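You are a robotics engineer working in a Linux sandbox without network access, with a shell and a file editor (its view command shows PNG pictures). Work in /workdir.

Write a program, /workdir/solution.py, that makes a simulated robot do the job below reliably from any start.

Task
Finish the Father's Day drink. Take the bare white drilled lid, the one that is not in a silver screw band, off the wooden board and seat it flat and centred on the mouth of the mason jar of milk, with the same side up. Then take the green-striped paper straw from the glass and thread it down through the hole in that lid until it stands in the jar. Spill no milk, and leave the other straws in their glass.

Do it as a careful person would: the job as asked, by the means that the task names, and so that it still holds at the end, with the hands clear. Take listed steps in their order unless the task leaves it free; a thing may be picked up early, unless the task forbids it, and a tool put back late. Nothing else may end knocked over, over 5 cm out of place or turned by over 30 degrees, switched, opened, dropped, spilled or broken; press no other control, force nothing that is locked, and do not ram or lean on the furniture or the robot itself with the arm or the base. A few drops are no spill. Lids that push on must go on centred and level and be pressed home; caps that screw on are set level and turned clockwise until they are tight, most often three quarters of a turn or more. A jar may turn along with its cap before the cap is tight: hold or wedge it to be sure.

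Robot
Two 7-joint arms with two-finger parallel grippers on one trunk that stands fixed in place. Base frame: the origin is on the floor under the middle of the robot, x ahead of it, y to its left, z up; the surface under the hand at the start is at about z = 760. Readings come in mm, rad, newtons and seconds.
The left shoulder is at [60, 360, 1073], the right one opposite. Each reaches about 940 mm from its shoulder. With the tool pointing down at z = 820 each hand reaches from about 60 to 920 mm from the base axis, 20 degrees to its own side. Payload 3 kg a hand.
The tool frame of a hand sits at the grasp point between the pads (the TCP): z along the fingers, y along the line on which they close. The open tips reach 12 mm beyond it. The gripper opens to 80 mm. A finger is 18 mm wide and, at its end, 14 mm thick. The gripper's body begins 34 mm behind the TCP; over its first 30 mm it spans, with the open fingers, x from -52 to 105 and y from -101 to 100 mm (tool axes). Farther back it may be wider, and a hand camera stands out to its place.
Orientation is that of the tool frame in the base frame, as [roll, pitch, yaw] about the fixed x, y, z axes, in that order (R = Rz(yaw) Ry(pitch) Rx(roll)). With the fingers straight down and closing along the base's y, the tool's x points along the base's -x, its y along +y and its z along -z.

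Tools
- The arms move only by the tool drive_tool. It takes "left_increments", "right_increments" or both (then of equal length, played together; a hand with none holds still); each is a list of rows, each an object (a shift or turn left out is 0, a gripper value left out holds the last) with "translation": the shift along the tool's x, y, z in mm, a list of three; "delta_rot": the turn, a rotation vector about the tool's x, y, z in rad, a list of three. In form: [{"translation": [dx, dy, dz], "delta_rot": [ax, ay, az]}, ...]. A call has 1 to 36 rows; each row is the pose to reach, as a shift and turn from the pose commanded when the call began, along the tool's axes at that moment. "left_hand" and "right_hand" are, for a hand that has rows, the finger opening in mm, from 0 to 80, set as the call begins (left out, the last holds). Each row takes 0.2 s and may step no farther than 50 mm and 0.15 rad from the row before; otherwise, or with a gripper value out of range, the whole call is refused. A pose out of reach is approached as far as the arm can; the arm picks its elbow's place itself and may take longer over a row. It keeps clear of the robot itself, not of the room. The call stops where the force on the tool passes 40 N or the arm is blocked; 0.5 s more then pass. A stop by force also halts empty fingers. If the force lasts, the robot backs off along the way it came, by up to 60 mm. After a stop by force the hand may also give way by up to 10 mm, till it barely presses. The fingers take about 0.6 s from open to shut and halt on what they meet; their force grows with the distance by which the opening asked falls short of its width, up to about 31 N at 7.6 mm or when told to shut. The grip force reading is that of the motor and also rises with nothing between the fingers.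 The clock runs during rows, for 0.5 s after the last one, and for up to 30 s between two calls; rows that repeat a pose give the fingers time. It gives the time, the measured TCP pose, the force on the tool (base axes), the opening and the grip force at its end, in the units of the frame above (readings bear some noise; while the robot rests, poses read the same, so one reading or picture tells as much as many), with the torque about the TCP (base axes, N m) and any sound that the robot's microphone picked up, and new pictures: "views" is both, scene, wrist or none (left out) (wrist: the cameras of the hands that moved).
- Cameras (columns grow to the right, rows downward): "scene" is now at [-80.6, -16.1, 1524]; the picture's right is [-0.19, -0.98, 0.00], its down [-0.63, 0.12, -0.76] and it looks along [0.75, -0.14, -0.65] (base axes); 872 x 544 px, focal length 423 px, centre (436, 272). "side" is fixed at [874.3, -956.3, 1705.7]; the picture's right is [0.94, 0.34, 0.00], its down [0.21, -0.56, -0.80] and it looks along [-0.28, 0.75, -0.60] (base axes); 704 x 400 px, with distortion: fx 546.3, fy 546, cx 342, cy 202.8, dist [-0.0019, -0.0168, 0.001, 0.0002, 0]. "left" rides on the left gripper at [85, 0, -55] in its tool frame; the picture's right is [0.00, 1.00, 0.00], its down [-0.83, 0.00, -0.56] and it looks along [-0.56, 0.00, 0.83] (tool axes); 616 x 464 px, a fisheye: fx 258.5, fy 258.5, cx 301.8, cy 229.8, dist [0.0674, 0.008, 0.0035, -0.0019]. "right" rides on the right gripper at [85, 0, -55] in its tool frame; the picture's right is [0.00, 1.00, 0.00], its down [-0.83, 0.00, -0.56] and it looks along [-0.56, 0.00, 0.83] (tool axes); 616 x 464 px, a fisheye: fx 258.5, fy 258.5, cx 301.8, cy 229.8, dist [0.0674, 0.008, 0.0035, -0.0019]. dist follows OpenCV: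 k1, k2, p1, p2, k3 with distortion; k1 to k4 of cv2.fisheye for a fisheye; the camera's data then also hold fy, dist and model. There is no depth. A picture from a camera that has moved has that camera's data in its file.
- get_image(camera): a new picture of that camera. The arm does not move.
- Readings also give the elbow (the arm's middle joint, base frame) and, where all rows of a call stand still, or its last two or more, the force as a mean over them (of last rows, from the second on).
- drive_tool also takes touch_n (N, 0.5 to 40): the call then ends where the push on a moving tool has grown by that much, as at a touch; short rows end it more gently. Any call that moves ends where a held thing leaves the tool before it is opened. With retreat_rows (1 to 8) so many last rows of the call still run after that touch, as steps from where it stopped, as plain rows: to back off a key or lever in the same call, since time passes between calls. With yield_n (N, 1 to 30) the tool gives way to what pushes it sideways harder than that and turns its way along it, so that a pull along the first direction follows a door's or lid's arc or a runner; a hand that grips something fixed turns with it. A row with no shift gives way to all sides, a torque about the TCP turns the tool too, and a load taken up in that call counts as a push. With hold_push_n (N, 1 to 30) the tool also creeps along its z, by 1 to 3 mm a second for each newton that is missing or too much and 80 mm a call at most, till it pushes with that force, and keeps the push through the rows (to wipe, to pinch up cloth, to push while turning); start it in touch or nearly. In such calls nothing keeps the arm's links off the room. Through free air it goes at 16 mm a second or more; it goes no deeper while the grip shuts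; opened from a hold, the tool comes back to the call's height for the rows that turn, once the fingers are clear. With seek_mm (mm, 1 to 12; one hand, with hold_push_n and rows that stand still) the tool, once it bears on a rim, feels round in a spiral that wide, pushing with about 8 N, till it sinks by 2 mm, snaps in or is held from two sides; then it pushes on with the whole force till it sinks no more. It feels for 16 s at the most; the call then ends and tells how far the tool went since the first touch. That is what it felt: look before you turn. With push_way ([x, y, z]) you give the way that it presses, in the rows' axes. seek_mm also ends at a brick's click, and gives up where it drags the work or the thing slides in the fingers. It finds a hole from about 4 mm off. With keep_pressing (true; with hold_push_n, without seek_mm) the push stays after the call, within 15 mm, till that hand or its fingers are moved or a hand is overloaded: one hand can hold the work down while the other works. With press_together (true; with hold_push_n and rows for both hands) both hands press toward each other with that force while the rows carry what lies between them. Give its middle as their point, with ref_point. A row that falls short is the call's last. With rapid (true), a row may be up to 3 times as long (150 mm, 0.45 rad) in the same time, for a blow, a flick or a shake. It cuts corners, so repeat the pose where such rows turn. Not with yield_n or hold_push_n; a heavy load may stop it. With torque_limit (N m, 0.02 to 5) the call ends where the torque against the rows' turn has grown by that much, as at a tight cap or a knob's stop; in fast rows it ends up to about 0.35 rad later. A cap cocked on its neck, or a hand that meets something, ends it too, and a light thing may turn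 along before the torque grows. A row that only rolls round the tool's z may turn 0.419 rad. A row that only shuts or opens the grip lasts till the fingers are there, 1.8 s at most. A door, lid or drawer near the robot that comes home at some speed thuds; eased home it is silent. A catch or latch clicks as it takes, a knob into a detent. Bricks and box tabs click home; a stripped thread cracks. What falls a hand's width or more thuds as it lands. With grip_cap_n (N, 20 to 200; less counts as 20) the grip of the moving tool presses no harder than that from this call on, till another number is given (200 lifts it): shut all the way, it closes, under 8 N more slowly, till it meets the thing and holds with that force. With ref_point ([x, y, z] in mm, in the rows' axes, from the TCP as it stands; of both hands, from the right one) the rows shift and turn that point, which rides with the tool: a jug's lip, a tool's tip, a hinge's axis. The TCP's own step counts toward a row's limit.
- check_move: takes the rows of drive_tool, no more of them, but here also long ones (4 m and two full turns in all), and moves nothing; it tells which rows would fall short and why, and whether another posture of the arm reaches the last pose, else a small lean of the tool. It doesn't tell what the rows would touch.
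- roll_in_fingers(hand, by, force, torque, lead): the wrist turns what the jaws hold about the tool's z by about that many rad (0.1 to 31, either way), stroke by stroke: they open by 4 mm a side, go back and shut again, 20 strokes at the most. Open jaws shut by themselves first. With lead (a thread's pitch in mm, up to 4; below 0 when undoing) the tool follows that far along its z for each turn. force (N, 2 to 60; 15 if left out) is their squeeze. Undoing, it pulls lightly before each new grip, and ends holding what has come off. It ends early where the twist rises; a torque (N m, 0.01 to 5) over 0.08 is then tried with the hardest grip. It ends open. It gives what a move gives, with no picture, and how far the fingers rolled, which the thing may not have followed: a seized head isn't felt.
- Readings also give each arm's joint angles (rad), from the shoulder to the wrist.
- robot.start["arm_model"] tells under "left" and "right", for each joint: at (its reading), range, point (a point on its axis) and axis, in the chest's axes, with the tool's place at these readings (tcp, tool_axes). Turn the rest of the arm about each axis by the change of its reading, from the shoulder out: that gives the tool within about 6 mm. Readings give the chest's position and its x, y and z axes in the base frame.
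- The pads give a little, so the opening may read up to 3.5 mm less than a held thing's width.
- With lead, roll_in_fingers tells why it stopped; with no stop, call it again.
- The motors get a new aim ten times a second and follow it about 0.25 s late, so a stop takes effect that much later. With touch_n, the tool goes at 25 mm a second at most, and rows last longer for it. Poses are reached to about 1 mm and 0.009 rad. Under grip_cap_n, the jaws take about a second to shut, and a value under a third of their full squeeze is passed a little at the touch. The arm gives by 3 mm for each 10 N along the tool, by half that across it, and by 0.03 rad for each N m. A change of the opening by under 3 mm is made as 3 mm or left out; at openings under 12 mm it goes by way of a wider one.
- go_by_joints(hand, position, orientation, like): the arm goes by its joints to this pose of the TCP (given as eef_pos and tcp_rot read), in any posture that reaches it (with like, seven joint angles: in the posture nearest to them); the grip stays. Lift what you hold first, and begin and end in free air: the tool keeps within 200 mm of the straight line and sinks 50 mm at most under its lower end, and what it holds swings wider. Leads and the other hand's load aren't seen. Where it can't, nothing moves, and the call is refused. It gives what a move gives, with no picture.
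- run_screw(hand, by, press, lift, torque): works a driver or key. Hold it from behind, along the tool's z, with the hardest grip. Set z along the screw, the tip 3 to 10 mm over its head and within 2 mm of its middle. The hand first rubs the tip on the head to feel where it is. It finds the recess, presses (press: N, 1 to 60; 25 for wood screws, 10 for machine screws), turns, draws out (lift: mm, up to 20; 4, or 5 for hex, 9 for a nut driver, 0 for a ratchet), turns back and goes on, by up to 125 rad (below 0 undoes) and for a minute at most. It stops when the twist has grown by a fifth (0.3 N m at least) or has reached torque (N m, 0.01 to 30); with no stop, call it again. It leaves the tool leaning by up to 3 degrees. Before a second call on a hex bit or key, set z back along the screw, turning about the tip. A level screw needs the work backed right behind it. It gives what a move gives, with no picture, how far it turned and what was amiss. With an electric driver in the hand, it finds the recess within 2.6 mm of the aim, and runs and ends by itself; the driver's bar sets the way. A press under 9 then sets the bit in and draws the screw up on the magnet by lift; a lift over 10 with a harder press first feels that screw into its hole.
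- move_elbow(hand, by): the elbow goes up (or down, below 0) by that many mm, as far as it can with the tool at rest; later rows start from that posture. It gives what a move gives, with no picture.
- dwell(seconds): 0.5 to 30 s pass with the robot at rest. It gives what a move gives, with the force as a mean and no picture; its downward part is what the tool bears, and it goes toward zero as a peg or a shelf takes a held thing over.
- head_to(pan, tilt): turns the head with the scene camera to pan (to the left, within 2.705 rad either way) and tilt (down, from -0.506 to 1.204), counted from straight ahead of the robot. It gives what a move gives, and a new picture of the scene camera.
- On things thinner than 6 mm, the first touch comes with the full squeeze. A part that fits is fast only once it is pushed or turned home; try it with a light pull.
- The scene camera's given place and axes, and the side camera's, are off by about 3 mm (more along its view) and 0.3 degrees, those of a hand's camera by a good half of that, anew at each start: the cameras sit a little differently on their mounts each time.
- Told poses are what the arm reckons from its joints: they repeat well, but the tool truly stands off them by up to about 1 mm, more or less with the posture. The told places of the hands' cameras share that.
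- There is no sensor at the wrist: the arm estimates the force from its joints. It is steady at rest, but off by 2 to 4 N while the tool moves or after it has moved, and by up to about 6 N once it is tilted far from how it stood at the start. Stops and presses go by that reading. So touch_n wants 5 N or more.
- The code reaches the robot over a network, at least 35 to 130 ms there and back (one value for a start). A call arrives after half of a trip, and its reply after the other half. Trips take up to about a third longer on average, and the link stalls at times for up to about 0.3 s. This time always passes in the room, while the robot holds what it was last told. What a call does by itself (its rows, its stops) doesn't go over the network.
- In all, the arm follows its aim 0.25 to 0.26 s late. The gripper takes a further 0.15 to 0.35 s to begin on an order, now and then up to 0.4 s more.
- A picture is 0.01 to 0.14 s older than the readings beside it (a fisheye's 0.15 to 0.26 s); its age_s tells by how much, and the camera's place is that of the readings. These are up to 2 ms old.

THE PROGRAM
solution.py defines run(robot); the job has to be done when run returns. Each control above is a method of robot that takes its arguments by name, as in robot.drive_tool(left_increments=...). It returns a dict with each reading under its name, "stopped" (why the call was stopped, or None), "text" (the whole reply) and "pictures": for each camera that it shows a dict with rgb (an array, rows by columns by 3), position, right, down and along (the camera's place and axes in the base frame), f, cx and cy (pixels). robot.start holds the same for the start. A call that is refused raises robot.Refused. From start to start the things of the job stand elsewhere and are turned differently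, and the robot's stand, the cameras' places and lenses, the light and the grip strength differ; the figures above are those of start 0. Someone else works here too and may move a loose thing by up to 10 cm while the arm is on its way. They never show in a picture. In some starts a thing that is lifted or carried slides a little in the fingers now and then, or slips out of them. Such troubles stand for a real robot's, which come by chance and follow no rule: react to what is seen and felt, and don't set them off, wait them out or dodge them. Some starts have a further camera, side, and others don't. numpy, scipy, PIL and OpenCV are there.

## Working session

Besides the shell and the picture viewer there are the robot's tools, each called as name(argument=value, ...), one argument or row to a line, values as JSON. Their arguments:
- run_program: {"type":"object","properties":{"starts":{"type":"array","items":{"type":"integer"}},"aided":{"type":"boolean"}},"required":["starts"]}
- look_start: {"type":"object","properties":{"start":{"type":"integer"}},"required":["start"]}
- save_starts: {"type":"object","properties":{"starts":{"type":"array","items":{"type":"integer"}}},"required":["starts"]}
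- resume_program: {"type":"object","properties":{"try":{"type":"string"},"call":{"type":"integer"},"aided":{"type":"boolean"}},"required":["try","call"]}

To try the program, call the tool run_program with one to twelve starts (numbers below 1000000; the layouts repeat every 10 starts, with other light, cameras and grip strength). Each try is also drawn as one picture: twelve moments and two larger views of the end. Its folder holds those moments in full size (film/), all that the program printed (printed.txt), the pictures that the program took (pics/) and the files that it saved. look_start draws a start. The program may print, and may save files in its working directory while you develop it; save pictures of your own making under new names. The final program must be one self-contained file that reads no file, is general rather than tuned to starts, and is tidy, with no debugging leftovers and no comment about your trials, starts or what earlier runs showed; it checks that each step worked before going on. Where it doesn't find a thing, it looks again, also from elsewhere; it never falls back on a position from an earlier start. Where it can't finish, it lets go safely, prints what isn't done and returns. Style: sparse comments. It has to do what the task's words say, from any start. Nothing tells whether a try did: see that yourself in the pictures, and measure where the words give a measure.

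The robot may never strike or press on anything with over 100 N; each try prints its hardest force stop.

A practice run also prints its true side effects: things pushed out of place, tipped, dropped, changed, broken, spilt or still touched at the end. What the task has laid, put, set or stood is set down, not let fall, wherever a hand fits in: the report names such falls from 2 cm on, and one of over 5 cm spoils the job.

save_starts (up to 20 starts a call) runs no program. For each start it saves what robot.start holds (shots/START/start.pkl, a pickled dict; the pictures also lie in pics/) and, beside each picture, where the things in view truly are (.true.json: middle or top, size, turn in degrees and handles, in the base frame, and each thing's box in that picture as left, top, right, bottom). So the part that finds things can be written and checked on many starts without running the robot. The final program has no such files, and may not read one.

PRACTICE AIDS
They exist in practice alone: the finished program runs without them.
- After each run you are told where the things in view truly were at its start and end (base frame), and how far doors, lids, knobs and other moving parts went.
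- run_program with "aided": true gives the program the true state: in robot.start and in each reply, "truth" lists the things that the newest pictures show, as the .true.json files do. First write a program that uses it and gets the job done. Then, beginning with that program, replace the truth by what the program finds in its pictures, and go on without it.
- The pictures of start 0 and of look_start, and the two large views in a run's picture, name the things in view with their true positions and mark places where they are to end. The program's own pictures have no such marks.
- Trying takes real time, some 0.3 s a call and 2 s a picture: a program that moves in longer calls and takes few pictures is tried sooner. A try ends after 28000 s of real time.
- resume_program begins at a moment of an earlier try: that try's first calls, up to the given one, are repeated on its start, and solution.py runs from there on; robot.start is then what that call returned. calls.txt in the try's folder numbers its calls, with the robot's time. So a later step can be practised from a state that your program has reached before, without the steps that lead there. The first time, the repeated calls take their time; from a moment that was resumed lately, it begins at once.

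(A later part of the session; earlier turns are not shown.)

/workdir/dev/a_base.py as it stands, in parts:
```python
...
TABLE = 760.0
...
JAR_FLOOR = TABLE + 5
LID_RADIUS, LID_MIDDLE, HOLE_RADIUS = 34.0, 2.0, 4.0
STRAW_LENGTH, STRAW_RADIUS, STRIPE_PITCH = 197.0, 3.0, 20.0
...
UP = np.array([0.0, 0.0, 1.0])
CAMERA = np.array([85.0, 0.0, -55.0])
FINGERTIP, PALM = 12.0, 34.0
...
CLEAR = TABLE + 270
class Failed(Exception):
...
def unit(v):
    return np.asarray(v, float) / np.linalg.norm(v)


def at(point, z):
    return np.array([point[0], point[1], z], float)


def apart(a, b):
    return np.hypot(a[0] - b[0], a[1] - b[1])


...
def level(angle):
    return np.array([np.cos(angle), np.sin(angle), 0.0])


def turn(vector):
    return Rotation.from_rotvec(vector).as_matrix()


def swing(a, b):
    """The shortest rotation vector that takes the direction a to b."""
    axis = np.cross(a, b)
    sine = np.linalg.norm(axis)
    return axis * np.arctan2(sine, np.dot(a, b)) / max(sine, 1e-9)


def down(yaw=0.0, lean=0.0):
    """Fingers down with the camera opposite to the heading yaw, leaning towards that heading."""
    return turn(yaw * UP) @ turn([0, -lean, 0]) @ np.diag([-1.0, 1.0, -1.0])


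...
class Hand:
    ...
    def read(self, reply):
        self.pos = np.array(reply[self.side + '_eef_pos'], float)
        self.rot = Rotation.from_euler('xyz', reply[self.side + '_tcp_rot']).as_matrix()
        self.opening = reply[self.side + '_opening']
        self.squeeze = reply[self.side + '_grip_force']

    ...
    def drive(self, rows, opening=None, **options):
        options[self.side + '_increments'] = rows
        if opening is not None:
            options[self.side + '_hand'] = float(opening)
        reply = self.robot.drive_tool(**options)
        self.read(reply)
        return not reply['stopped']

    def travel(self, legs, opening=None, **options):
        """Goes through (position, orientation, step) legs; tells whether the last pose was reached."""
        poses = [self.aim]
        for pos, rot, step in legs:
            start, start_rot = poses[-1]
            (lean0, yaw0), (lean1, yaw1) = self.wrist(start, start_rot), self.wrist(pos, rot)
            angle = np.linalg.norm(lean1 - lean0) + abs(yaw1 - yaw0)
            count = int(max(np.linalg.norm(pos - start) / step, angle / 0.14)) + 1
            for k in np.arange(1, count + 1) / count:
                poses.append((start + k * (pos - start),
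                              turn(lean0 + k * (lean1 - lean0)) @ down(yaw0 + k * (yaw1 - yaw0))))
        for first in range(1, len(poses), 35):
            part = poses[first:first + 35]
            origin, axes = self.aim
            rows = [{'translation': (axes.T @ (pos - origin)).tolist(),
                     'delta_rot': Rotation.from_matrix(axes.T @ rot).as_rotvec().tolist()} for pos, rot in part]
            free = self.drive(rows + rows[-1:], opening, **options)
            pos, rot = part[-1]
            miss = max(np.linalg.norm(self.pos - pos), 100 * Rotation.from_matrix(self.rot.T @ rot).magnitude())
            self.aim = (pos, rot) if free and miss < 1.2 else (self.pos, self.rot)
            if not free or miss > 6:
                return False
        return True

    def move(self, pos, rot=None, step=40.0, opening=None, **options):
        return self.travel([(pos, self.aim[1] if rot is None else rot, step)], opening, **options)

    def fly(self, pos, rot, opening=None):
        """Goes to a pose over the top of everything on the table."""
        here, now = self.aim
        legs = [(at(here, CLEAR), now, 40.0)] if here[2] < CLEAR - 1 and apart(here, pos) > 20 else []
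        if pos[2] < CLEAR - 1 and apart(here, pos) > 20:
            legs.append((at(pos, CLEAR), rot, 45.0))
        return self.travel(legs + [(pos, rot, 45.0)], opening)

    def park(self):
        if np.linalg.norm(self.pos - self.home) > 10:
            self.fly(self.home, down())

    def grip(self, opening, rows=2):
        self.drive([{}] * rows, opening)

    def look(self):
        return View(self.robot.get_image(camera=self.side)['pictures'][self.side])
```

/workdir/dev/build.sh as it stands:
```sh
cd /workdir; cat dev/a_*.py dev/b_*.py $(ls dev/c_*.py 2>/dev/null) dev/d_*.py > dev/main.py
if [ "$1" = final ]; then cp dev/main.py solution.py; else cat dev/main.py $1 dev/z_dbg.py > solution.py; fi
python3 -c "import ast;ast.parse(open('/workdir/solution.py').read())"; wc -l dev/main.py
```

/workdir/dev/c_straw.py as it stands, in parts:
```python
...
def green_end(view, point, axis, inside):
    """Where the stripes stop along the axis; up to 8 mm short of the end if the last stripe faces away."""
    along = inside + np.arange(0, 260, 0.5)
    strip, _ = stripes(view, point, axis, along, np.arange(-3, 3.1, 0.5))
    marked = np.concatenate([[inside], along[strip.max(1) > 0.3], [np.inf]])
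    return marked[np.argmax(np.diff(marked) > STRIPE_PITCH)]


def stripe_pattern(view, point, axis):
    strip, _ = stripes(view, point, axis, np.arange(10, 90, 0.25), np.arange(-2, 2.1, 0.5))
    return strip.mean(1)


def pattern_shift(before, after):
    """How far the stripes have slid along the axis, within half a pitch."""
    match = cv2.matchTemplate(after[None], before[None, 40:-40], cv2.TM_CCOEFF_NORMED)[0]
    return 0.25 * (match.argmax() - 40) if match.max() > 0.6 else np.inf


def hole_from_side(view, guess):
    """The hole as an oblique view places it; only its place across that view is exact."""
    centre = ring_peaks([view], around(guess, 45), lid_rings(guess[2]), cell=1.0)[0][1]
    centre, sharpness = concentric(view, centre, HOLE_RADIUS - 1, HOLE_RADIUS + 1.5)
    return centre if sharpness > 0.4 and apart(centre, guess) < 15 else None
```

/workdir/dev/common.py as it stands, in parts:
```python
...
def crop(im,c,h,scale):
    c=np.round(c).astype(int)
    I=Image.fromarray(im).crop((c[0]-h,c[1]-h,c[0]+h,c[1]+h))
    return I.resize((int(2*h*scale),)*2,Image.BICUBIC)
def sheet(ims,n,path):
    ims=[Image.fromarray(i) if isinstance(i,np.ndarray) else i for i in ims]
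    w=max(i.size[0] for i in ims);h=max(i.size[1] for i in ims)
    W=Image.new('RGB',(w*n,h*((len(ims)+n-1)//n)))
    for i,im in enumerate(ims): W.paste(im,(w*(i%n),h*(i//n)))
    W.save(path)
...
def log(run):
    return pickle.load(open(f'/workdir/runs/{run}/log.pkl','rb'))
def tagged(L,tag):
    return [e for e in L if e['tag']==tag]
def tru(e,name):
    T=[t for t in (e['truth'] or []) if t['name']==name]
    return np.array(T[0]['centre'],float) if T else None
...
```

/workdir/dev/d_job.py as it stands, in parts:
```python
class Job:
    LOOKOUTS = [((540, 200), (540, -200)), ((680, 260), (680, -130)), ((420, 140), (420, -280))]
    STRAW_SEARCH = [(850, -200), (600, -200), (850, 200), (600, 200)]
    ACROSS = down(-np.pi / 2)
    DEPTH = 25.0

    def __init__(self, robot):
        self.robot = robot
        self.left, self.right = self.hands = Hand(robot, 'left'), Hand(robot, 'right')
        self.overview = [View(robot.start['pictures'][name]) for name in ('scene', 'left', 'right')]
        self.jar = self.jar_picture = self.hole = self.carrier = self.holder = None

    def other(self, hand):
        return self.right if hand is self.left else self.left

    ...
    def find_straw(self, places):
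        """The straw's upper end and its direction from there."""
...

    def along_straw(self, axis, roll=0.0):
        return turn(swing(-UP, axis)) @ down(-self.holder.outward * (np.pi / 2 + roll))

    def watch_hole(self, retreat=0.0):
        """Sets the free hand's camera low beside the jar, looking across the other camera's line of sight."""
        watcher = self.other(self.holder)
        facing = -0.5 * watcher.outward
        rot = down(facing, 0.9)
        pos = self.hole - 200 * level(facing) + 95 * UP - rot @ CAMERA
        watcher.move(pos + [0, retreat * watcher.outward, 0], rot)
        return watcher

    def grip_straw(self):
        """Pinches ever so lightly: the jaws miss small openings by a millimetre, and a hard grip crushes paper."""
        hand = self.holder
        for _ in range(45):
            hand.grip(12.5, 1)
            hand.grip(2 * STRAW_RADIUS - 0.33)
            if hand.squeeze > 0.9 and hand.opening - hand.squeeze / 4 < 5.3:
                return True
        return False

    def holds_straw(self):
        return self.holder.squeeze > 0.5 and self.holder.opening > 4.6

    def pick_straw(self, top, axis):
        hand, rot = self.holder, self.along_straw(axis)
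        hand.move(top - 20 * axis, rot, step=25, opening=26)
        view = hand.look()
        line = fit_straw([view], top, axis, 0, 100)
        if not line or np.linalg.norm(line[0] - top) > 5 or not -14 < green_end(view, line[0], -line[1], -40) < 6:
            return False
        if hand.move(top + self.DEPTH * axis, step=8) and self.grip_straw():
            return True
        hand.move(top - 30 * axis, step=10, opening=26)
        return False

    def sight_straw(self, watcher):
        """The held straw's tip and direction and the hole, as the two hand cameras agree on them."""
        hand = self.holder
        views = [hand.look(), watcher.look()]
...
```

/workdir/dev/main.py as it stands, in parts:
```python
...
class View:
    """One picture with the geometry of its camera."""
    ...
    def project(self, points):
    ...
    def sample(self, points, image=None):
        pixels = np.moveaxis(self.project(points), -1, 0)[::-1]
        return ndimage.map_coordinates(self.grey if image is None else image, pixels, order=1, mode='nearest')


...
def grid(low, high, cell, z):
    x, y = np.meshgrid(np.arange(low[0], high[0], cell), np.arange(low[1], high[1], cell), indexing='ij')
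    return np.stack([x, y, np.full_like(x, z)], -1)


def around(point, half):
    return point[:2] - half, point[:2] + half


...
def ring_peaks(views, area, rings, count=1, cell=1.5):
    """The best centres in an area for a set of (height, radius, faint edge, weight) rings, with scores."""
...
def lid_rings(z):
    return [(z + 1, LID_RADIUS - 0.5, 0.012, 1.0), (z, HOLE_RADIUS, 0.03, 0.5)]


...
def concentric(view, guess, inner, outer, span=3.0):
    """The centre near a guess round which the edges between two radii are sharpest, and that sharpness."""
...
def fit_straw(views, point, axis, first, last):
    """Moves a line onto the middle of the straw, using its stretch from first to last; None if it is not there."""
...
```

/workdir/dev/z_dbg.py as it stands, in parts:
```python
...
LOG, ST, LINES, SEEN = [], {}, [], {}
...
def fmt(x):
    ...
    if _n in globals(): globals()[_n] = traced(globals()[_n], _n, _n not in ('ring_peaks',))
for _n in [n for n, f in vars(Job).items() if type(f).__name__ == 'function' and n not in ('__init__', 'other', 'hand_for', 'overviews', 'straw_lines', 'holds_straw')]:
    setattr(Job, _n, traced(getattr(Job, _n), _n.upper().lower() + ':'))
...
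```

```bash
cd /workdir; for s in 25 21 28; do sed -n '/seat_lid/,$p' runs/033_start$s/trace.txt | grep -v "ring_peaks\|along_straw\|watch_hole\|green_lines" | sed 's/Tstraw.*//; s/(v[0-9,v]*)\?,\[[^>]*->/->/' | cut -c1-230; echo; done
```

```text
  56.4 seat_lid: () -> None  Tlid=[513.0, -81.0, 882.0]/0
  74.5 fit_straw (-> ([ 861.  -243.4  954.2],[ 0.401  0.13  -0.907])  
  74.5 green_end -> -14.50 
  74.5 green_end -> -11.00 
  74.5 green_end -> -5.50 
  74.5 find_straw: (,([ 850. -200.  760.],[ 600. -200.  760.],[850. 200. 760.],[600. 200. 760.])) -> ([ 863.2 -242.6  949.2],[ 0.401  0.13  -0.907])  
  81.0 fit_straw (-> ([ 863.4 -242.7  949.3],[ 0.408  0.13  -0.904])  
  81.0 green_end -> 0.00  (6.0 0.1) (6.0 0.0) (6.0 0.1) (6.0 0.1) (6.0 0.1) (6.0 0.0) (6.0 0.1) (6.2 0.1) (6.2 0.0) (6.3 0.1) (6.4 0.0) (5.5 2.6)
 114.3 grip_straw: () -> True  
 114.3 pick_straw: (,[ 863.2 -242.6  949.2],[ 0.401  0.13  -0.907]) -> True  
 118.9 fit_straw (-> ([ 514.2  -84.  1081.2],[ 0.009  0.07  -0.998])  
 118.9 concentric -> ([514.7 -80.7 882. ],0.81) 
 118.9 concentric -> ([515.3 -81.8 882. ],0.88) 
 118.9 green_end -> 176.50 
 118.9 sight_straw: (,left) -> ([515.8 -71.5 902.1],[ 0.009  0.07  -0.998],[514.7 -81.4 882. ],v19)  
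 126.5 aim_straw: (,[515.8 -71.5 902.1],[ 0.009  0.07  -0.998],[514.7 -81.4 894. ]) -> None  
 126.5 fit_straw (-> ([ 514.6  -82.8 1073.6],[ 0.003  0.002 -1.   ])  
 126.5 concentric -> ([516.  -79.8 882. ],0.83) 
 126.5 concentric -> ([515.3 -81.8 882. ],0.88) 
 126.5 green_end -> 176.50 
 126.5 sight_straw: (,left) -> ([515.1 -82.5 894.1],[ 0.003  0.002 -1.   ],[515.9 -82.1 882. ],v21)  
 132.0 aim_straw: (,[515.1 -82.5 894.1],[ 0.003  0.002 -1.   ],[515.9 -82.1 894. ]) -> None  
 132.0 fit_straw (-> ([ 515.2  -82.2 1073.7],[ 0.003  0.002 -1.   ])  
 132.0 concentric -> ([515.9 -79.1 882. ],0.69) 
 132.0 concentric -> ([515.2 -81.6 882. ],0.82) 
 132.0 green_end -> 176.50 
 132.0 sight_straw: (,left) -> ([515.7 -81.8 894.2],[ 0.003  0.002 -1.   ],[515.8 -82.  882. ],v23)  
 134.6 pattern_shift (A,A) -> 0.25 
 136.9 pattern_shift (A,A) -> 0.75 
 136.9 probe_hole: (,[ 0.003  0.002 -1.   ],v23) -> True 
 136.9 feed_straw: (,left) -> [  0.3   0.2 -98.9]  
 147.3 thread_straw: () -> None  

  96.6 seat_lid: () -> None  Tlid=[605.0, -231.0, 882.0]/0
 110.8 fit_straw (-> ([ 916.4 -192.8  946.8],[ 0.387  0.127 -0.913])  
 110.8 green_end -> -7.00 
 110.8 green_end -> -1.50 
 110.8 green_end -> 3.50 
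 110.8 find_straw: (,([ 850. -200.  760.],[ 600. -200.  760.],[850. 200. 760.],[600. 200. 760.])) -> ([ 915.1 -193.2  950. ],[ 0.387  0.127 -0.913])  
 117.5 fit_straw (-> ([ 914.3 -193.2  949.7],[ 0.406  0.127 -0.905])  
 117.5 green_end -> -2.00  (5.5 1.1)
 123.7 grip_straw: () -> True  
 123.7 pick_straw: (,[ 915.1 -193.2  950. ],[ 0.387  0.127 -0.913]) -> True  
 127.9 fit_straw (-> ([ 608.7 -231.9 1081.4],[ 0.006  0.007 -1.   ])  
 127.9 concentric -> ([ 608.4 -231.3  882. ],0.88) 
 127.9 concentric -> ([ 599.6 -228.2  882. ],0.71) 
 127.9 green_end -> 183.00 
 127.9 sight_straw: (,left) -> ([ 609.9 -230.6  895.4],[ 0.006  0.007 -1.   ],[ 608.4 -232.8  882. ],v25)  
 130.0 aim_straw: (,[ 609.9 -230.6  895.4],[ 0.006  0.007 -1.   ],[ 608.4 -232.8  894. ]) -> None  
 130.0 fit_straw (-> ([ 608.1 -232.4 1080.2],[ 0.005 -0.001 -1.   ])  
 130.0 concentric -> ([ 608.3 -232.   882. ],0.84) 
 130.0 concentric -> ([ 599.3 -227.5  882. ],0.56) 
 130.0 green_end -> 183.00 
 130.0 sight_straw: (,left) -> ([ 608.9 -232.5  894.2],[ 0.005 -0.001 -1.   ],[ 608.3 -232.3  882. ],v27)  
 133.1 aim_straw: (,[ 608.9 -232.5  894.2],[ 0.005 -0.001 -1.   ],[ 608.3 -232.3  894. ]) -> None  
 133.1 feed_straw: (,left) -> None  

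  54.8 seat_lid: () -> None  Tlid=[455.0, -59.0, 882.0]/0
  72.5 fit_straw (-> ([ 813.7 -190.   945.5],[ 0.401  0.134 -0.906])  
  72.5 green_end -> 0.00 
  72.5 green_end -> 1.50 
  72.5 green_end -> 2.50 
  72.5 find_straw: (,([ 850. -200.  760.],[ 600. -200.  760.],[850. 200. 760.],[600. 200. 760.])) -> ([ 812.7 -190.3  947.7],[ 0.401  0.134 -0.906])  
  78.4 fit_straw (-> ([ 812.9 -190.3  947.8],[ 0.406  0.134 -0.904])  
  78.4 green_end -> 1.50  (6.0 0.2) (6.0 0.1) (6.0 0.2) (6.0 0.1) (6.0 0.0) (6.0 0.0) (6.0 0.0) (6.0 0.0) (6.0 0.0) (6.0 0.1) (6.0 0.0) (6.0 0.0) (6.0 0.1) (6.0 0.1) (6.0 0.2) (5.9 0.0) (5.9 0.0) (5.7 0.1) (5.6 0.1) (5.5 1.2)
 128.4 grip_straw: () -> True  
 128.4 pick_straw: (,[ 812.7 -190.3  947.7],[ 0.401  0.134 -0.906]) -> True  
 133.0 fit_straw (-> ([ 453.6  -56.9 1080.7],[ 0.009  0.046 -0.999])  
 133.0 concentric -> ([455.3 -60.2 882. ],0.83) 
 133.0 concentric -> ([457.9 -58.7 882. ],0.79) 
 133.0 green_end -> 178.00 
 133.0 sight_straw: (,left) -> ([455.3 -48.6 899.9],[ 0.009  0.046 -0.999],[455.4 -57.3 882. ],v19)  
 139.1 aim_straw: (,[455.3 -48.6 899.9],[ 0.009  0.046 -0.999],[455.4 -57.3 894. ]) -> None  
 139.1 fit_straw (-> ([ 454.8  -57.4 1074.3],[ 0.002  0.002 -1.   ])  
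 139.1 concentric -> ([455.8 -59.4 882. ],0.75) 
 139.1 concentric -> ([458.2 -58.6 882. ],0.81) 
 139.1 green_end -> 177.50 
 139.1 sight_straw: (,left) -> ([455.1 -57.  893.8],[ 0.002  0.002 -1.   ],[455.9 -57.4 882. ],v21)  
 140.4 aim_straw: (,[455.1 -57.  893.8],[ 0.002  0.002 -1.   ],[455.9 -57.4 894. ]) -> None  
 140.4 fit_straw (-> ([ 455.5  -57.4 1074.3],[ 0.002  0.001 -1.   ])  
 140.4 concentric -> ([454.8 -61.1 882. ],0.65) 
 140.4 concentric -> ([458.2 -58.6 882. ],0.76) 
 140.4 green_end -> 177.50 
 140.4 sight_straw: (,left) -> ([455.8 -57.2 893.8],[ 0.002  0.001 -1.   ],[454.8 -56.8 882. ],v23)  
 141.6 aim_straw: (,[455.8 -57.2 893.8],[ 0.002  0.001 -1.   ],[454.8 -56.8 894. ]) -> None  
 141.6 fit_straw (-> ([ 454.6  -57.3 1073.5],[ 0.002  0.002 -1.   ])  
 141.6 concentric -> ([455.7 -59.9 882. ],0.81) 
 141.6 concentric -> ([458.4 -58.8 882. ],0.79) 
 141.6 green_end -> 177.50 
 141.6 sight_straw: (,left) -> ([454.9 -57.  893. ],[ 0.002  0.002 -1.   ],[455.7 -57.3 882. ],v25)  
 143.9 aim_straw: (,[454.9 -57.  893. ],[ 0.002  0.002 -1.   ],[455.7 -57.3 894. ]) -> None  
 143.9 feed_straw: (,left) -> None  
 148.4   short left [ 430.  420. 1140.] at [ 388.5  263.  1070.3] F [-1.5, -1.0, -0.8] call 105
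```

```bash
cd /workdir; awk '$2>116 && $2<136' runs/033_start25/calls.txt | awk '{printf "%s:%s:%s ", $1,$2,substr($4,1,1)}'; cat > dev/x2.py <<'E'

def run(robot):
    H = Hand(robot, 'right'); rng = np.random.default_rng(0)
    hole = at(SEEN['drilled jar lid']['centre'], 882)
    base, rot = hole + 215 * UP, down(np.pi / 2)
    H.move(base, rot); lever = np.array([0, 0, 175.0])
    def raw(points):
        p0, r0 = raw.aim
        H.drive([{'translation': (r0.T @ (p - p0)).tolist(), 'delta_rot': Rotation.from_matrix(r0.T @ rot).as_rotvec().tolist()} for p in points]); raw.aim = points[-1], rot
        return (H.pos + H.rot @ lever - points[-1] - rot @ lever)[:2]
    raw.aim = H.aim
    for name in ('plain', 'updown', 'updown3'):
        A, B, T = [], [], 0
        for k in range(12):
            p = base + [*rng.uniform(-1, 1, 2), 0]
            if name == 'plain': raw([base + [*rng.uniform(-1, 1, 2), 0]] * 2)
            t = ST['t']
            A.append(raw([p, p] if name == 'plain' else [p + 8 * UP, p + 4 * UP, p, p] if name == 'updown' else [p + 4 * UP, p])); T += ST['t'] - t
            B.append(raw([p - z * UP for z in (4, 8, 12, 12)]))
            raw([p])
        A, B = np.array(A), np.array(B)
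        print(name, 'mean', fmt(A.mean(0)), 'std', fmt(A.std(0)), 'descent change mean', fmt((B - A).mean(0)), 'std', fmt((B - A).std(0)), 'end std', fmt(B.std(0)), round(T / 12, 2))
    for k in range(10):
        H.move(base + [*rng.uniform(-2, 2, 2), rng.uniform(0, 6)], rot); H.look()
E
bash dev/build.sh dev/x2.py
```

```text
69:118.9:d 70:119.0:g 71:119.2:g 72:120.3:d 73:121.3:d 74:122.4:d 75:123.4:d 76:124.4:d 77:125.5:d 78:126.5:d 79:126.6:g 80:126.8:g 81:127.9:d 82:128.9:d 83:129.9:d 84:130.9:d 85:132.0:d 86:132.1:g 87:132.2:g 88:134.6:d 89:134.7:g 637 dev/main.py
```

resume_program(
  try="033_start25",
  call=87,
  aided=true,
)

```text
start 25: the program ran to its end; ended at 280 s after 141 calls; force stops 0; side effects: straw is still touched; picture: runs/034_start25/film.png
truly, at the start (base frame, mm): drilled jar lid middle [600.0, 170.0, 795.0], turned -90.0 degrees; mason jar middle [512.0, -81.0, 821.0], turned 7.0 degrees; paper straw middle [902.0, -226.0, 858.0], turned -156.0 degrees; bottle cap middle [560.0, -430.0, 977.0], turned -105.0 degrees; original almond milk bottle middle [560.0, -430.0, 871.0], turned -105.0 degrees; clippers handle middle [713.0, -200.0, 765.0], turned to 20.0 degrees (shut 0.0, open 20.0); centre punch middle [716.0, -348.0, 765.0], turned -15.0 degrees; wire clippers middle [749.0, -211.0, 765.0], turned 70.0 degrees; screw band middle [703.0, 83.0, 801.0], turned -15.0 degrees; pilot-holed jar lid middle [703.0, 83.0, 796.0], turned -15.0 degrees; pine backing board middle [641.0, 240.0, 776.0], turned -90.0 degrees; paper straw middle [903.0, -193.0, 859.0], turned 110.0 degrees; paper straw middle [937.0, -227.0, 859.0], turned -70.0 degrees; paper straw middle [938.0, -194.0, 858.0], turned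 24.0 degrees
truly, at the end (base frame, mm): drilled jar lid middle [513.0, -81.0, 882.0], turned -90.0 degrees; mason jar middle [512.0, -81.0, 821.0], turned 7.0 degrees; paper straw middle [513.0, -80.0, 1014.0], turned -157.0 degrees; wood shaving middle [582.0, 138.0, 794.0], turned -170.0 degrees; screw band middle [703.0, 83.0, 801.0], turned -15.0 degrees; bottle cap middle [560.0, -430.0, 977.0], turned -105.0 degrees; pilot-holed jar lid middle [703.0, 83.0, 796.0], turned -15.0 degrees; clippers handle middle [713.0, -200.0, 765.0], turned to 20.0 degrees (shut 0.0, open 20.0); pine backing board middle [641.0, 240.0, 776.0], turned -90.0 degrees; original almond milk bottle middle [560.0, -430.0, 871.0], turned -105.0 degrees; wire clippers middle [749.0, -211.0, 765.0], turned 70.0 degrees
truly, parts that move: clippers handle turns from 0 (shut) to 20 (open) degrees: 20 at the start, 20 to 20 on the way, 20 at the end; drill chuck turns from 0 (shut) to 360 (open) degrees: -0 at the start, -0 to -0 on the way, -0 at the end; drill speed switch slides from 0 (shut) to 9 (open) mm: 0 at the start, 0 to 0 on the way, 0 at the end; drill direction switch slides from -4 (shut) to 4 (open) mm: 4 at the start, 4 to 4 on the way, 4 at the end; drill trigger slides from 0 (shut) to 7 (open) mm: -0 at the start, -0 to -0 on the way, -0 at the end; kitchen scale tare button slides from 0 (shut) to 2 (open) mm: -0 at the start, -0 to -0 on the way, -0 at the end
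plain mean [ 0.043 -0.929] std [0.325 0.276] descent change mean [-0.048  0.125] std [0.321 0.475] end std [0.215 0.298] 1.05
updown mean [ 0.01  -0.843] std [0.247 0.216] descent change mean [-0.015 -0.025] std [0.178 0.319] end std [0.29 0.21] 1.42
updown3 mean [-0.22  -0.784] std [0.302 0.384] descent change mean [-0.056 -0.117] std [0.175 0.341] end std [0.347 0.244] 1.03
t=280 pics=10 real=290
```

```bash
cd /workdir; cat > /tmp/s.py <<'E'
import sys,time; sys.path.insert(0,'dev')
from common import *
from main import *
np.set_printoptions(precision=2,suppress=True,linewidth=200)
ims=[]; R=[]
def centroid(v,c):
    for _ in range(3):
        P=grid(*around(c,8.05),0.25,882); I=np.exp(v.sample(P)); r=np.linalg.norm(P-c,axis=-1)
        bg=np.median(I[(r>6)&(r<8)]); fg=np.median(I[r<2.5]); w=np.clip(((I-bg)/(fg-bg)-0.2)/0.6,0,1)*(r<6.5)
        c=(P*w[...,None]).sum((0,1))/w.sum()
    return c
for e in log('034_start25'):
    v=View(e['pic']); g=np.array([515,-81,882.])
    c=ring_peaks([v],around(g,45),lid_rings(882),cell=1.0)[0]
    q,s=concentric(v,c[1],3,5.5); q2,_=concentric(v,c[1],2,7); m=centroid(v,q)
    pos=np.array(e['st']['right_eef_pos']); Q=Rotation.from_euler('xyz',e['st']['right_tcp_rot']).as_matrix()
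    p,a=fit_straw([v],pos,Q[:,2],15,215); tip=Q.T@(p+185*a-pos)
    R.append([q[0],q2[0],m[0],q[1],m[1],s,tip[1]])
    ims.append(np.array(crop(e['pic']['rgb'],project(e['pic'],g),16,10)))
R=np.array(R); print(R.mean(0),R.std(0))
for run in ('033_start25','033_start28','033_start21'):
  for e in tagged(log(run),'sight_straw')[:4][:(4 if run[-1]!='1' else 2)]:
    ims.append(np.array(crop(e['pic']['rgb'],project(e['pic'],at(tru(e,'drilled jar lid'),882)),16,10)))
sheet(ims[:2]+ims[10:],6,'/tmp/a.png')
E
python3 /tmp/s.py
```

```text
[515.01 515.   515.74 -80.62 -80.68   0.81  -1.66] [0.13 0.11 0.13 0.12 0.11 0.05 0.19]
```

View /tmp/a.png

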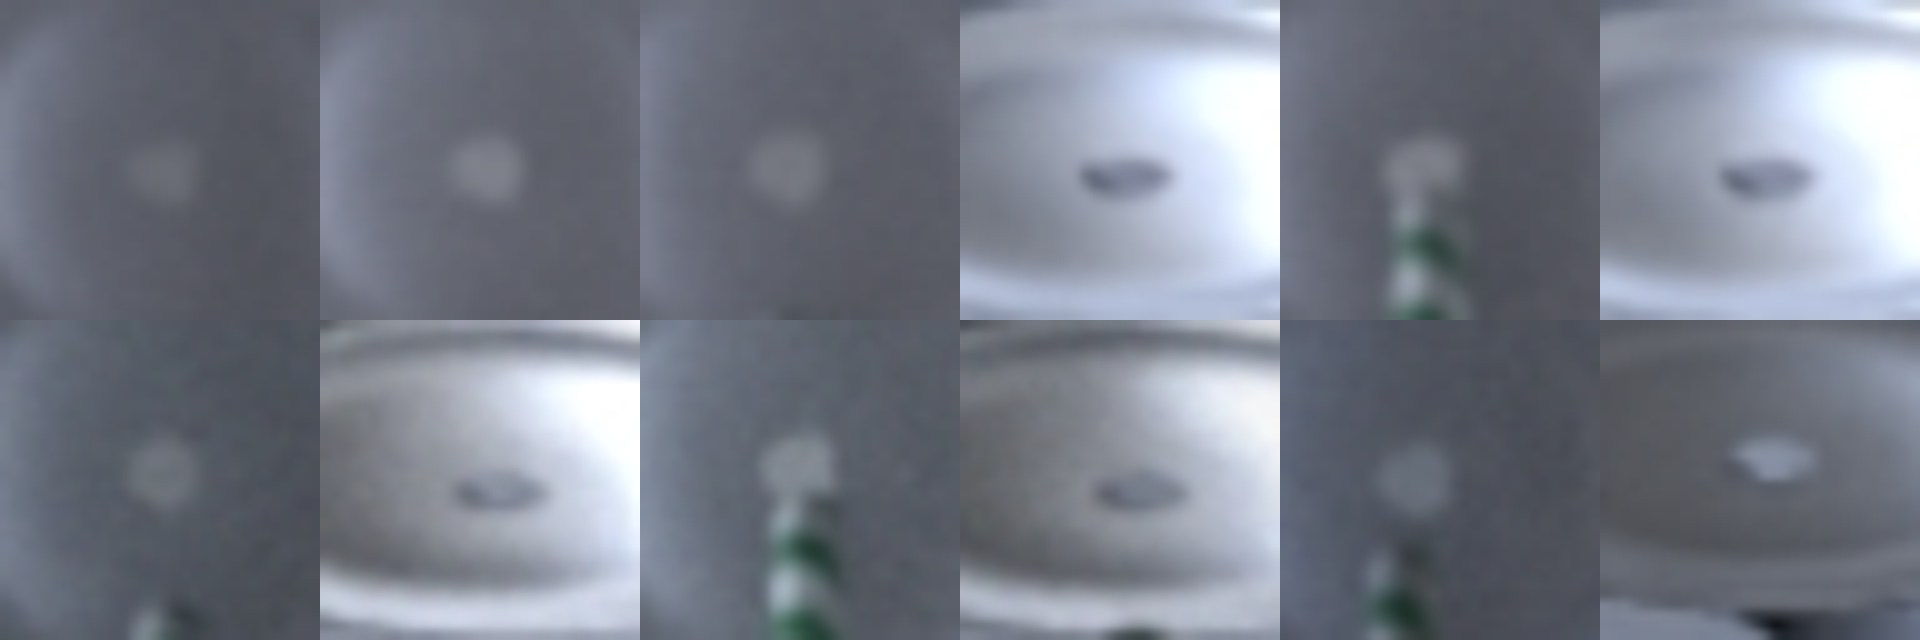

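```bash
cd /workdir; cat > /tmp/s.py <<'E'
import sys,time; sys.path.insert(0,'dev')
from common import *
for run in ('033_start25','033_start28','033_start21','034_start25'):
    print(run,[(e['st']['right_opening'],e['st']['right_grip_force']) for e in log(run) if e['tag'] in('sight_straw','probe_hole','run')][::2])
e=tagged(log('033_start28'),'sight_straw')[0]; print(e['st']['left_joint angles'],e['st']['left_elbow'])
E
python3 /tmp/s.py; grep -c . runs/033_start21/calls.txt
```

```text
033_start25 [(5.5, 2.1), (5.5, 2.0), (5.5, 2.1), (5.5, 2.3)]
033_start28 [(5.5, 1.6), (5.5, 0.9), (5.5, 0.9), (5.5, 1.2)]
033_start21 [(5.5, 1.2), (5.5, 1.4)]
034_start25 [(5.5, 1.9), (5.5, 2.7), (5.5, 2.7), (5.5, 2.1), (5.5, 2.2)]
[-0.347, -0.7, 1.539, 2.536, 2.161, 0.037, -1.222] [-101.1, 214.1, 1317.2]
79
```

```bash
cd /workdir; python3 - <<'E'
s=open('dev/c_straw.py').read()
a=s.index('def hole_from_side')
s=s[:a]+'''def lid_from_side(view, guess):
    return ring_peaks([view], around(guess, 150), lid_rings(guess[2]))[0][1]


def hole_from_side(view, guess):
    """The hole as an oblique view places it, exact only across that view; and its sharpness."""
    return concentric(view, lid_from_side(view, guess), HOLE_RADIUS - 1, HOLE_RADIUS + 1.5, span=4)
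'''
open('dev/c_straw.py','w').write(s)

s=open('dev/a_base.py').read()
s=s.replace('''            miss = max(np.linalg.norm(self.pos - pos), 100 * Rotation.from_matrix(self.rot.T @ rot).magnitude())
            self.aim = (pos, rot) if free and miss < 1.2 else (self.pos, self.rot)
''','''            shift, twist = self.pos - pos, Rotation.from_matrix(rot.T @ self.rot).as_rotvec()
            miss = max(np.linalg.norm(shift), 100 * np.linalg.norm(twist))
            # Rows count from the commanded pose; the readings scatter round it, so they only nudge its estimate.
            trust = 0.25 if free and miss < 1.5 else 1.0
            self.aim = pos + trust * shift, rot @ turn(trust * twist)
''')
s=s.replace('''        if np.linalg.norm(self.pos - self.home) > 10:
            self.fly(self.home, down())
''','''        if np.linalg.norm(self.pos - self.home) > 10 and not self.fly(self.home, down()) and self.pos[2] > CLEAR + 30:
            self.read(self.robot.go_by_joints(hand=self.side, position=self.home.tolist(), orientation=[np.pi, 0, np.pi]))
            self.aim = self.pos, self.rot
''')
open('dev/a_base.py','w').write(s)

s=open('dev/d_job.py').read()
a=s.index('    def along_straw('); b=s.index('def run(robot)')
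s=s[:a]+'''    def along_straw(self, axis, roll=0.0):
        return turn(swing(-UP, axis)) @ down(-self.holder.outward * (np.pi / 2 + roll))

    def grip_straw(self):
        """Pinches ever so lightly: the jaws miss small openings by a millimetre, and a hard grip crushes paper."""
        hand = self.holder
        for _ in range(45):
            hand.grip(12.5, 1)
            hand.grip(2 * STRAW_RADIUS - 0.33)
            if hand.squeeze > 0.9 and hand.opening - hand.squeeze / 4 < 5.3:
                return True
        return False

    def pick_straw(self, top, axis):
        hand, rot = self.holder, self.along_straw(axis)
        hand.fly(top - 70 * axis, rot, 26)
        hand.move(top - 20 * axis, rot, step=25)
        view = hand.look()
        line = fit_straw([view], top, axis, 0, 100)
        if not line or np.linalg.norm(line[0] - top) > 5 or not -14 < green_end(view, line[0], -line[1], -40) < 6:
            return False
        if hand.move(top + self.DEPTH * axis, rot, step=8) and self.grip_straw():
            return True
        hand.move(top - 30 * axis, step=10, opening=26)
        return False

    def clear_view(self, hand, poses):
        """Stays in the first pose that shows the hole well; the lid is a mirror and hides it from some sides."""
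        for least in (0.7, 0.45):
            for pos, rot in poses:
                if hand.move(pos, rot):
                    view = hand.look()
                    hole, sharpness = hole_from_side(view, self.hole)
                    if sharpness > least:
                        return view, hole
        raise Failed('the hole in the lid could not be seen')

    def sight_hole(self):
        """Sets both hand cameras on the hole, crosswise, and places it where their lines of sight meet."""
        holder, watcher = self.holder, self.other(self.holder)
        above = self.hole + (STRAW_LENGTH + 20) * UP
        holder.fly(above, self.along_straw(-UP))
        sights = [self.clear_view(holder, [(above, self.along_straw(-UP, roll)) for roll in (0, 0.3, -0.3)])]
        self.hole = sights[0][1]
        poses = []
        for facing in watcher.outward * np.array([-0.8, -1.0, -0.55]):
            rot = down(facing, 0.9)
            poses.append((self.hole - 200 * level(facing) + 95 * UP - rot @ CAMERA, rot))
        watcher.move(poses[0][0] + [0, 120 * watcher.outward, 20], poses[0][1])
        sights.append(self.clear_view(watcher, poses))
        sides = [unit(np.cross(UP, hole - view.eye)) for view, hole in sights]
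        self.hole = np.linalg.solve([*sides, UP], [sides[0] @ sights[0][1], sides[1] @ sights[1][1], self.hole[2]])
        self.upright = holder.aim[1]

    def sight_straw(self):
        """The held straw's tip and direction, and the holding hand's picture."""
        hand = self.holder
        views = [hand.look(), self.other(hand).look()]
        line = fit_straw(views, hand.pos, hand.rot[:, 2], 15, 90)
        line = line and fit_straw(views, *line, 15, 215)
        if line:
            point, axis = line
            return point + (green_end(views[1], point, axis, 80) + 3) * axis, axis, views[0]
        return None

    def probe_hole(self, above, rot, view):
        """Lowers the tip through the lid; a straw that misses the hole slides up in the fingers or meets the palm."""
        hand = self.holder
        before = stripe_pattern(view, hand.pos, hand.rot[:, 2])
        lowest = self.hole[2] + STRAW_LENGTH - PALM
        stages = [[(above, rot, 4), (at(above, lowest + 4), rot, 4)], [(at(above, lowest - 2), rot, 1)]]
        for legs in stages:
            free = hand.travel(legs, touch_n=6)
            if not free or abs(pattern_shift(before, stripe_pattern(hand.look(), hand.pos, hand.rot[:, 2]))) > 1.2:
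                hand.move(at(hand.aim[0], above[2] + 15), step=10)
                return False
        return True

    def feed_straw(self):
        """Draws the straw from the glass and brings its tip into the hole; gives its length below the TCP, or None."""
        hand = self.holder
        here, rot = hand.aim
        out = here - 135 * rot[:, 2]
        over = self.hole + (STRAW_LENGTH - self.DEPTH + 45) * UP
        hand.travel([(out, rot, 25), (at(out, over[2]), rot, 30), (over, self.upright, 40), (over - 18 * UP, self.upright, 18)])
        misses = 0
        for _ in range(30):
            sight = self.sight_straw()
            if sight is None or misses == len(self.TRIES):
                return None
            tip, axis, view = sight
            gap = tip[2] - self.hole[2]
            tilt = swing(axis, -UP)
            rot = turn(tilt) @ hand.rot
            above = self.hole + [*self.TRIES[misses], 11] - turn(tilt) @ (tip - hand.pos)
            if gap < 5:
                hand.move(hand.aim[0] + (15 - gap) * UP)
            elif apart(lid_from_side(view, self.hole), self.hole) > 8:
                hand.move(hand.aim[0] + 30 * UP)
                self.sight_hole()
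            elif apart(tip, self.hole) > 2.5 or np.linalg.norm(tilt) > 0.012:
                hand.move(above + 3 * UP, rot, step=15)
            elif self.probe_hole(above, rot, view):
                return max(above[2] - self.hole[2] - 11, STRAW_LENGTH - PALM + 2)
            else:
                misses += 1
        return None

    def thread_straw(self):
        places = [np.array([x, y, TABLE]) for x, y in self.STRAW_SEARCH]
        top, axis = self.find_straw(places)
        hand, watcher = self.holder, self.other(self.holder)
        self.sight_hole()
        if not self.pick_straw(top, axis):
            raise Failed('pick')
        length = self.feed_straw()
        watcher.move(watcher.aim[0] + [0, 160 * watcher.outward, 20])
        if length is None:
            raise Failed('feed')
        hand.move(at(hand.aim[0], JAR_FLOOR + length), step=5, touch_n=8)
        hand.grip(30)
        hand.move(hand.aim[0] + 60 * UP, step=15)


'''+s[b:]
s=s.replace("    DEPTH = 25.0\n","""    DEPTH = 25.0
    TRIES = [(0, 0), (0, 0), (0, 0.9), (0, -0.9), (0.9, 0), (-0.9, 0), (0.9, 1.5), (-0.9, -1.5), (-0.9, 1.5), (0.9, -1.5)]
""")
s=s.replace("self.carrier = self.holder = None","self.carrier = self.holder = self.upright = None")
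open('dev/d_job.py','w').write(s)
s=open('dev/z_dbg.py').read()
s=s.replace("'straw_lines', 'holds_straw')","'straw_lines', 'along_straw', 'holds_straw')")
open('dev/z_dbg.py','w').write(s)
E
cat > dev/tr.sh <<'E'
# short trace of the straw stage
for r in "$@"; do echo "== $r"; sed -n '/seat_lid/,$p' /workdir/runs/$r/trace.txt | grep -v "ring_peaks\|green_lines\|green_end\|fit_straw\|clear_view\|find_straw\|sight_hole" | sed 's/Tlid.*//; s/(v[0-9,v]*)\?,\[[^>]*->/->/; s/  */ /g' | cut -c1-150; done
E
bash dev/build.sh
```

```text
652 dev/main.py
```

run_program(
  starts=[21,28,29,24],
  aided=true,
)

```text
start 21: the program ran to its end; ended at 166 s after 97 calls; force stops 0; side effects: none; picture: runs/035_start21/film.png
truly, at the start (base frame, mm): drilled jar lid middle [650.0, 220.0, 795.0], turned -90.0 degrees; mason jar middle [604.0, -231.0, 821.0], turned -24.0 degrees; paper straw middle [952.0, -176.0, 858.0], turned -156.0 degrees; bottle cap middle [610.0, -380.0, 977.0], turned -105.0 degrees; screw band middle [753.0, 133.0, 801.0], turned -15.0 degrees; pilot-holed jar lid middle [753.0, 133.0, 796.0], turned -15.0 degrees; pine backing board middle [691.0, 290.0, 776.0], turned -90.0 degrees; original almond milk bottle middle [610.0, -380.0, 871.0], turned -105.0 degrees; drill chuck middle [853.0, 144.0, 796.0], turned to -0.0 degrees (shut 0.0, open 360.0); drill speed switch middle [915.0, 81.0, 794.0], slid to 0.0 (shut 0.0, open 9.0)
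truly, at the end (base frame, mm): drilled jar lid middle [605.0, -231.0, 882.0], turned -90.0 degrees; mason jar middle [604.0, -231.0, 821.0], turned -24.0 degrees; paper straw middle [605.0, -231.0, 863.0], turned -158.0 degrees; bottle cap middle [610.0, -380.0, 977.0], turned -105.0 degrees; original almond milk bottle middle [610.0, -380.0, 871.0], turned -105.0 degrees; chalk marker middle [632.0, 581.0, 768.0], turned -86.0 degrees
truly, parts that move: drill chuck turns from 0 (shut) to 360 (open) degrees: -0 at the start, -0 to -0 on the way, -0 at the end; drill speed switch slides from 0 (shut) to 9 (open) mm: 0 at the start, 0 to 0 on the way, 0 at the end; clippers handle turns from 0 (shut) to 20 (open) degrees: 20 at the start, 20 to 20 on the way, 20 at the end; kitchen scale tare button slides from 0 (shut) to 2 (open) mm: -0 at the start, -0 to -0 on the way, -0 at the end; drill trigger slides from 0 (shut) to 7 (open) mm: -0 at the start, -0 to -0 on the way, -0 at the end; drill direction switch slides from -4 (shut) to 4 (open) mm: 4 at the start, 4 to 4 on the way, 4 at the end
t=166 pics=39 real=262

start 28: the program ran to its end; ended at 164 s after 107 calls; force stops 0; side effects: none; picture: runs/035_start28/film.png
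truly, at the start (base frame, mm): drilled jar lid middle [550.0, 220.0, 795.0], turned -90.0 degrees; mason jar middle [456.0, -59.0, 821.0], turned -114.0 degrees; paper straw middle [852.0, -176.0, 858.0], turned -156.0 degrees; bottle cap middle [510.0, -380.0, 977.0], turned -105.0 degrees; original almond milk bottle middle [510.0, -380.0, 871.0], turned -105.0 degrees; screw band middle [653.0, 133.0, 801.0], turned -15.0 degrees; pilot-holed jar lid middle [653.0, 133.0, 796.0], turned -15.0 degrees; pine backing board middle [591.0, 290.0, 776.0], turned -90.0 degrees; paper straw middle [853.0, -144.0, 859.0], turned 110.0 degrees; centre punch middle [666.0, -298.0, 765.0], turned -15.0 degrees
truly, at the end (base frame, mm): drilled jar lid middle [456.0, -59.0, 882.0], turned -90.0 degrees; mason jar middle [456.0, -59.0, 821.0], turned -114.0 degrees; paper straw middle [456.0, -59.0, 863.0], turned -157.0 degrees; bottle cap middle [510.0, -380.0, 977.0], turned -105.0 degrees; original almond milk bottle middle [510.0, -380.0, 871.0], turned -105.0 degrees; chalk marker middle [532.0, 581.0, 768.0], turned -86.0 degrees; pine backing board middle [591.0, 290.0, 776.0], turned -90.0 degrees; marker cap middle [583.0, 585.0, 768.0], turned -86.0 degrees; kitchen scale tare button middle [664.0, -520.0, 779.0], slid to -0.0 (shut 0.0, open 2.0)
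truly, parts that move: kitchen scale tare button slides from 0 (shut) to 2 (open) mm: -0 at the start, -0 to -0 on the way, -0 at the end; clippers handle turns from 0 (shut) to 20 (open) degrees: 20 at the start, 20 to 20 on the way, 20 at the end; drill chuck turns from 0 (shut) to 360 (open) degrees: -0 at the start, -0 to -0 on the way, -0 at the end; drill speed switch slides from 0 (shut) to 9 (open) mm: 0 at the start, 0 to 0 on the way, 0 at the end; drill direction switch slides from -4 (shut) to 4 (open) mm: 4 at the start, 4 to 4 on the way, 4 at the end; drill trigger slides from 0 (shut) to 7 (open) mm: -0 at the start, -0 to -0 on the way, -0 at the end
t=164 pics=37 real=263

start 29: the program ran to its end; ended at 144 s after 87 calls; force stops 0; side effects: none; picture: runs/035_start29/film.png
truly, at the start (base frame, mm): drilled jar lid middle [650.0, 170.0, 795.0], turned -90.0 degrees; mason jar middle [680.0, -78.0, 821.0], turned 109.0 degrees; paper straw middle [952.0, -226.0, 858.0], turned -156.0 degrees; bottle cap middle [610.0, -430.0, 977.0], turned -105.0 degrees; original almond milk bottle middle [610.0, -430.0, 871.0], turned -105.0 degrees; clippers handle middle [763.0, -200.0, 765.0], turned to 20.0 degrees (shut 0.0, open 20.0); centre punch middle [766.0, -348.0, 765.0], turned -15.0 degrees; wire clippers middle [799.0, -212.0, 765.0], turned 70.0 degrees; paper straw middle [953.0, -194.0, 859.0], turned 110.0 degrees; pine backing board middle [691.0, 240.0, 776.0], turned -90.0 degrees; paper straw middle [987.0, -227.0, 859.0], turned -70.0 degrees; paper straw middle [988.0, -194.0, 858.0], turned 24.0 degrees
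truly, at the end (base frame, mm): drilled jar lid middle [680.0, -79.0, 882.0], turned -89.0 degrees; mason jar middle [680.0, -78.0, 821.0], turned 109.0 degrees; paper straw middle [679.0, -78.0, 863.0], turned -158.0 degrees; bottle cap middle [610.0, -430.0, 977.0], turned -105.0 degrees; original almond milk bottle middle [610.0, -430.0, 871.0], turned -105.0 degrees; chalk marker middle [632.0, 531.0, 768.0], turned -86.0 degrees
truly, parts that move: clippers handle turns from 0 (shut) to 20 (open) degrees: 20 at the start, 20 to 20 on the way, 20 at the end; drill chuck turns from 0 (shut) to 360 (open) degrees: -0 at the start, -0 to -0 on the way, -0 at the end; drill speed switch slides from 0 (shut) to 9 (open) mm: 0 at the start, 0 to 0 on the way, 0 at the end; drill trigger slides from 0 (shut) to 7 (open) mm: -0 at the start, -0 to -0 on the way, -0 at the end; drill direction switch slides from -4 (shut) to 4 (open) mm: 4 at the start, 4 to 4 on the way, 4 at the end; kitchen scale tare button slides from 0 (shut) to 2 (open) mm: -0 at the start, -0 to -0 on the way, -0 at the end
t=144 pics=27 real=212

start 24: the program ran to its end; ended at 183 s after 130 calls; force stops 0; side effects: none; picture: runs/035_start24/film.png
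truly, at the start (base frame, mm): drilled jar lid middle [550.0, 220.0, 795.0], turned -90.0 degrees; mason jar middle [525.0, -175.0, 821.0], turned -49.0 degrees; paper straw middle [852.0, -176.0, 858.0], turned -156.0 degrees; bottle cap middle [510.0, -380.0, 977.0], turned -105.0 degrees; original almond milk bottle middle [510.0, -380.0, 871.0], turned -105.0 degrees; screw band middle [653.0, 133.0, 801.0], turned -15.0 degrees; pilot-holed jar lid middle [653.0, 133.0, 796.0], turned -15.0 degrees; drill chuck middle [753.0, 144.0, 796.0], turned to -0.0 degrees (shut 0.0, open 360.0); drill speed switch middle [815.0, 81.0, 794.0], slid to 0.0 (shut 0.0, open 9.0); drill trigger middle [842.0, 156.0, 795.0], slid to -0.0 (shut 0.0, open 7.0); centre punch middle [666.0, -298.0, 765.0], turned -15.0 degrees; cordless drill middle [868.0, 155.0, 794.0], turned 153.0 degrees; pine backing board middle [591.0, 290.0, 776.0], turned -90.0 degrees; clippers handle middle [663.0, -150.0, 765.0], turned to 20.0 degrees (shut 0.0, open 20.0); wire clippers middle [699.0, -161.0, 765.0], turned 70.0 degrees; paper straw middle [853.0, -143.0, 859.0], turned 110.0 degrees
truly, at the end (base frame, mm): drilled jar lid middle [525.0, -175.0, 882.0], turned -83.0 degrees; mason jar middle [525.0, -175.0, 821.0], turned -49.0 degrees; paper straw middle [526.0, -175.0, 863.0], turned -158.0 degrees; bottle cap middle [510.0, -380.0, 977.0], turned -105.0 degrees; original almond milk bottle middle [510.0, -380.0, 871.0], turned -105.0 degrees; chalk marker middle [532.0, 581.0, 768.0], turned -86.0 degrees; pine backing board middle [591.0, 290.0, 776.0], turned -90.0 degrees; marker cap middle [582.0, 585.0, 768.0], turned -86.0 degrees; kitchen scale tare button middle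 [664.0, -520.0, 779.0], slid to -0.0 (shut 0.0, open 2.0)
truly, parts that move: drill chuck turns from 0 (shut) to 360 (open) degrees: -0 at the start, -0 to -0 on the way, -0 at the end; drill speed switch slides from 0 (shut) to 9 (open) mm: 0 at the start, 0 to 0 on the way, 0 at the end; drill trigger slides from 0 (shut) to 7 (open) mm: -0 at the start, -0 to -0 on the way, -0 at the end; clippers handle turns from 0 (shut) to 20 (open) degrees: 20 at the start, 20 to 20 on the way, 20 at the end; kitchen scale tare button slides from 0 (shut) to 2 (open) mm: -0 at the start, -0 to -0 on the way, -0 at the end; drill direction switch slides from -4 (shut) to 4 (open) mm: 4 at the start, 4 to 4 on the way, 4 at the end
t=183 pics=39 real=303
```

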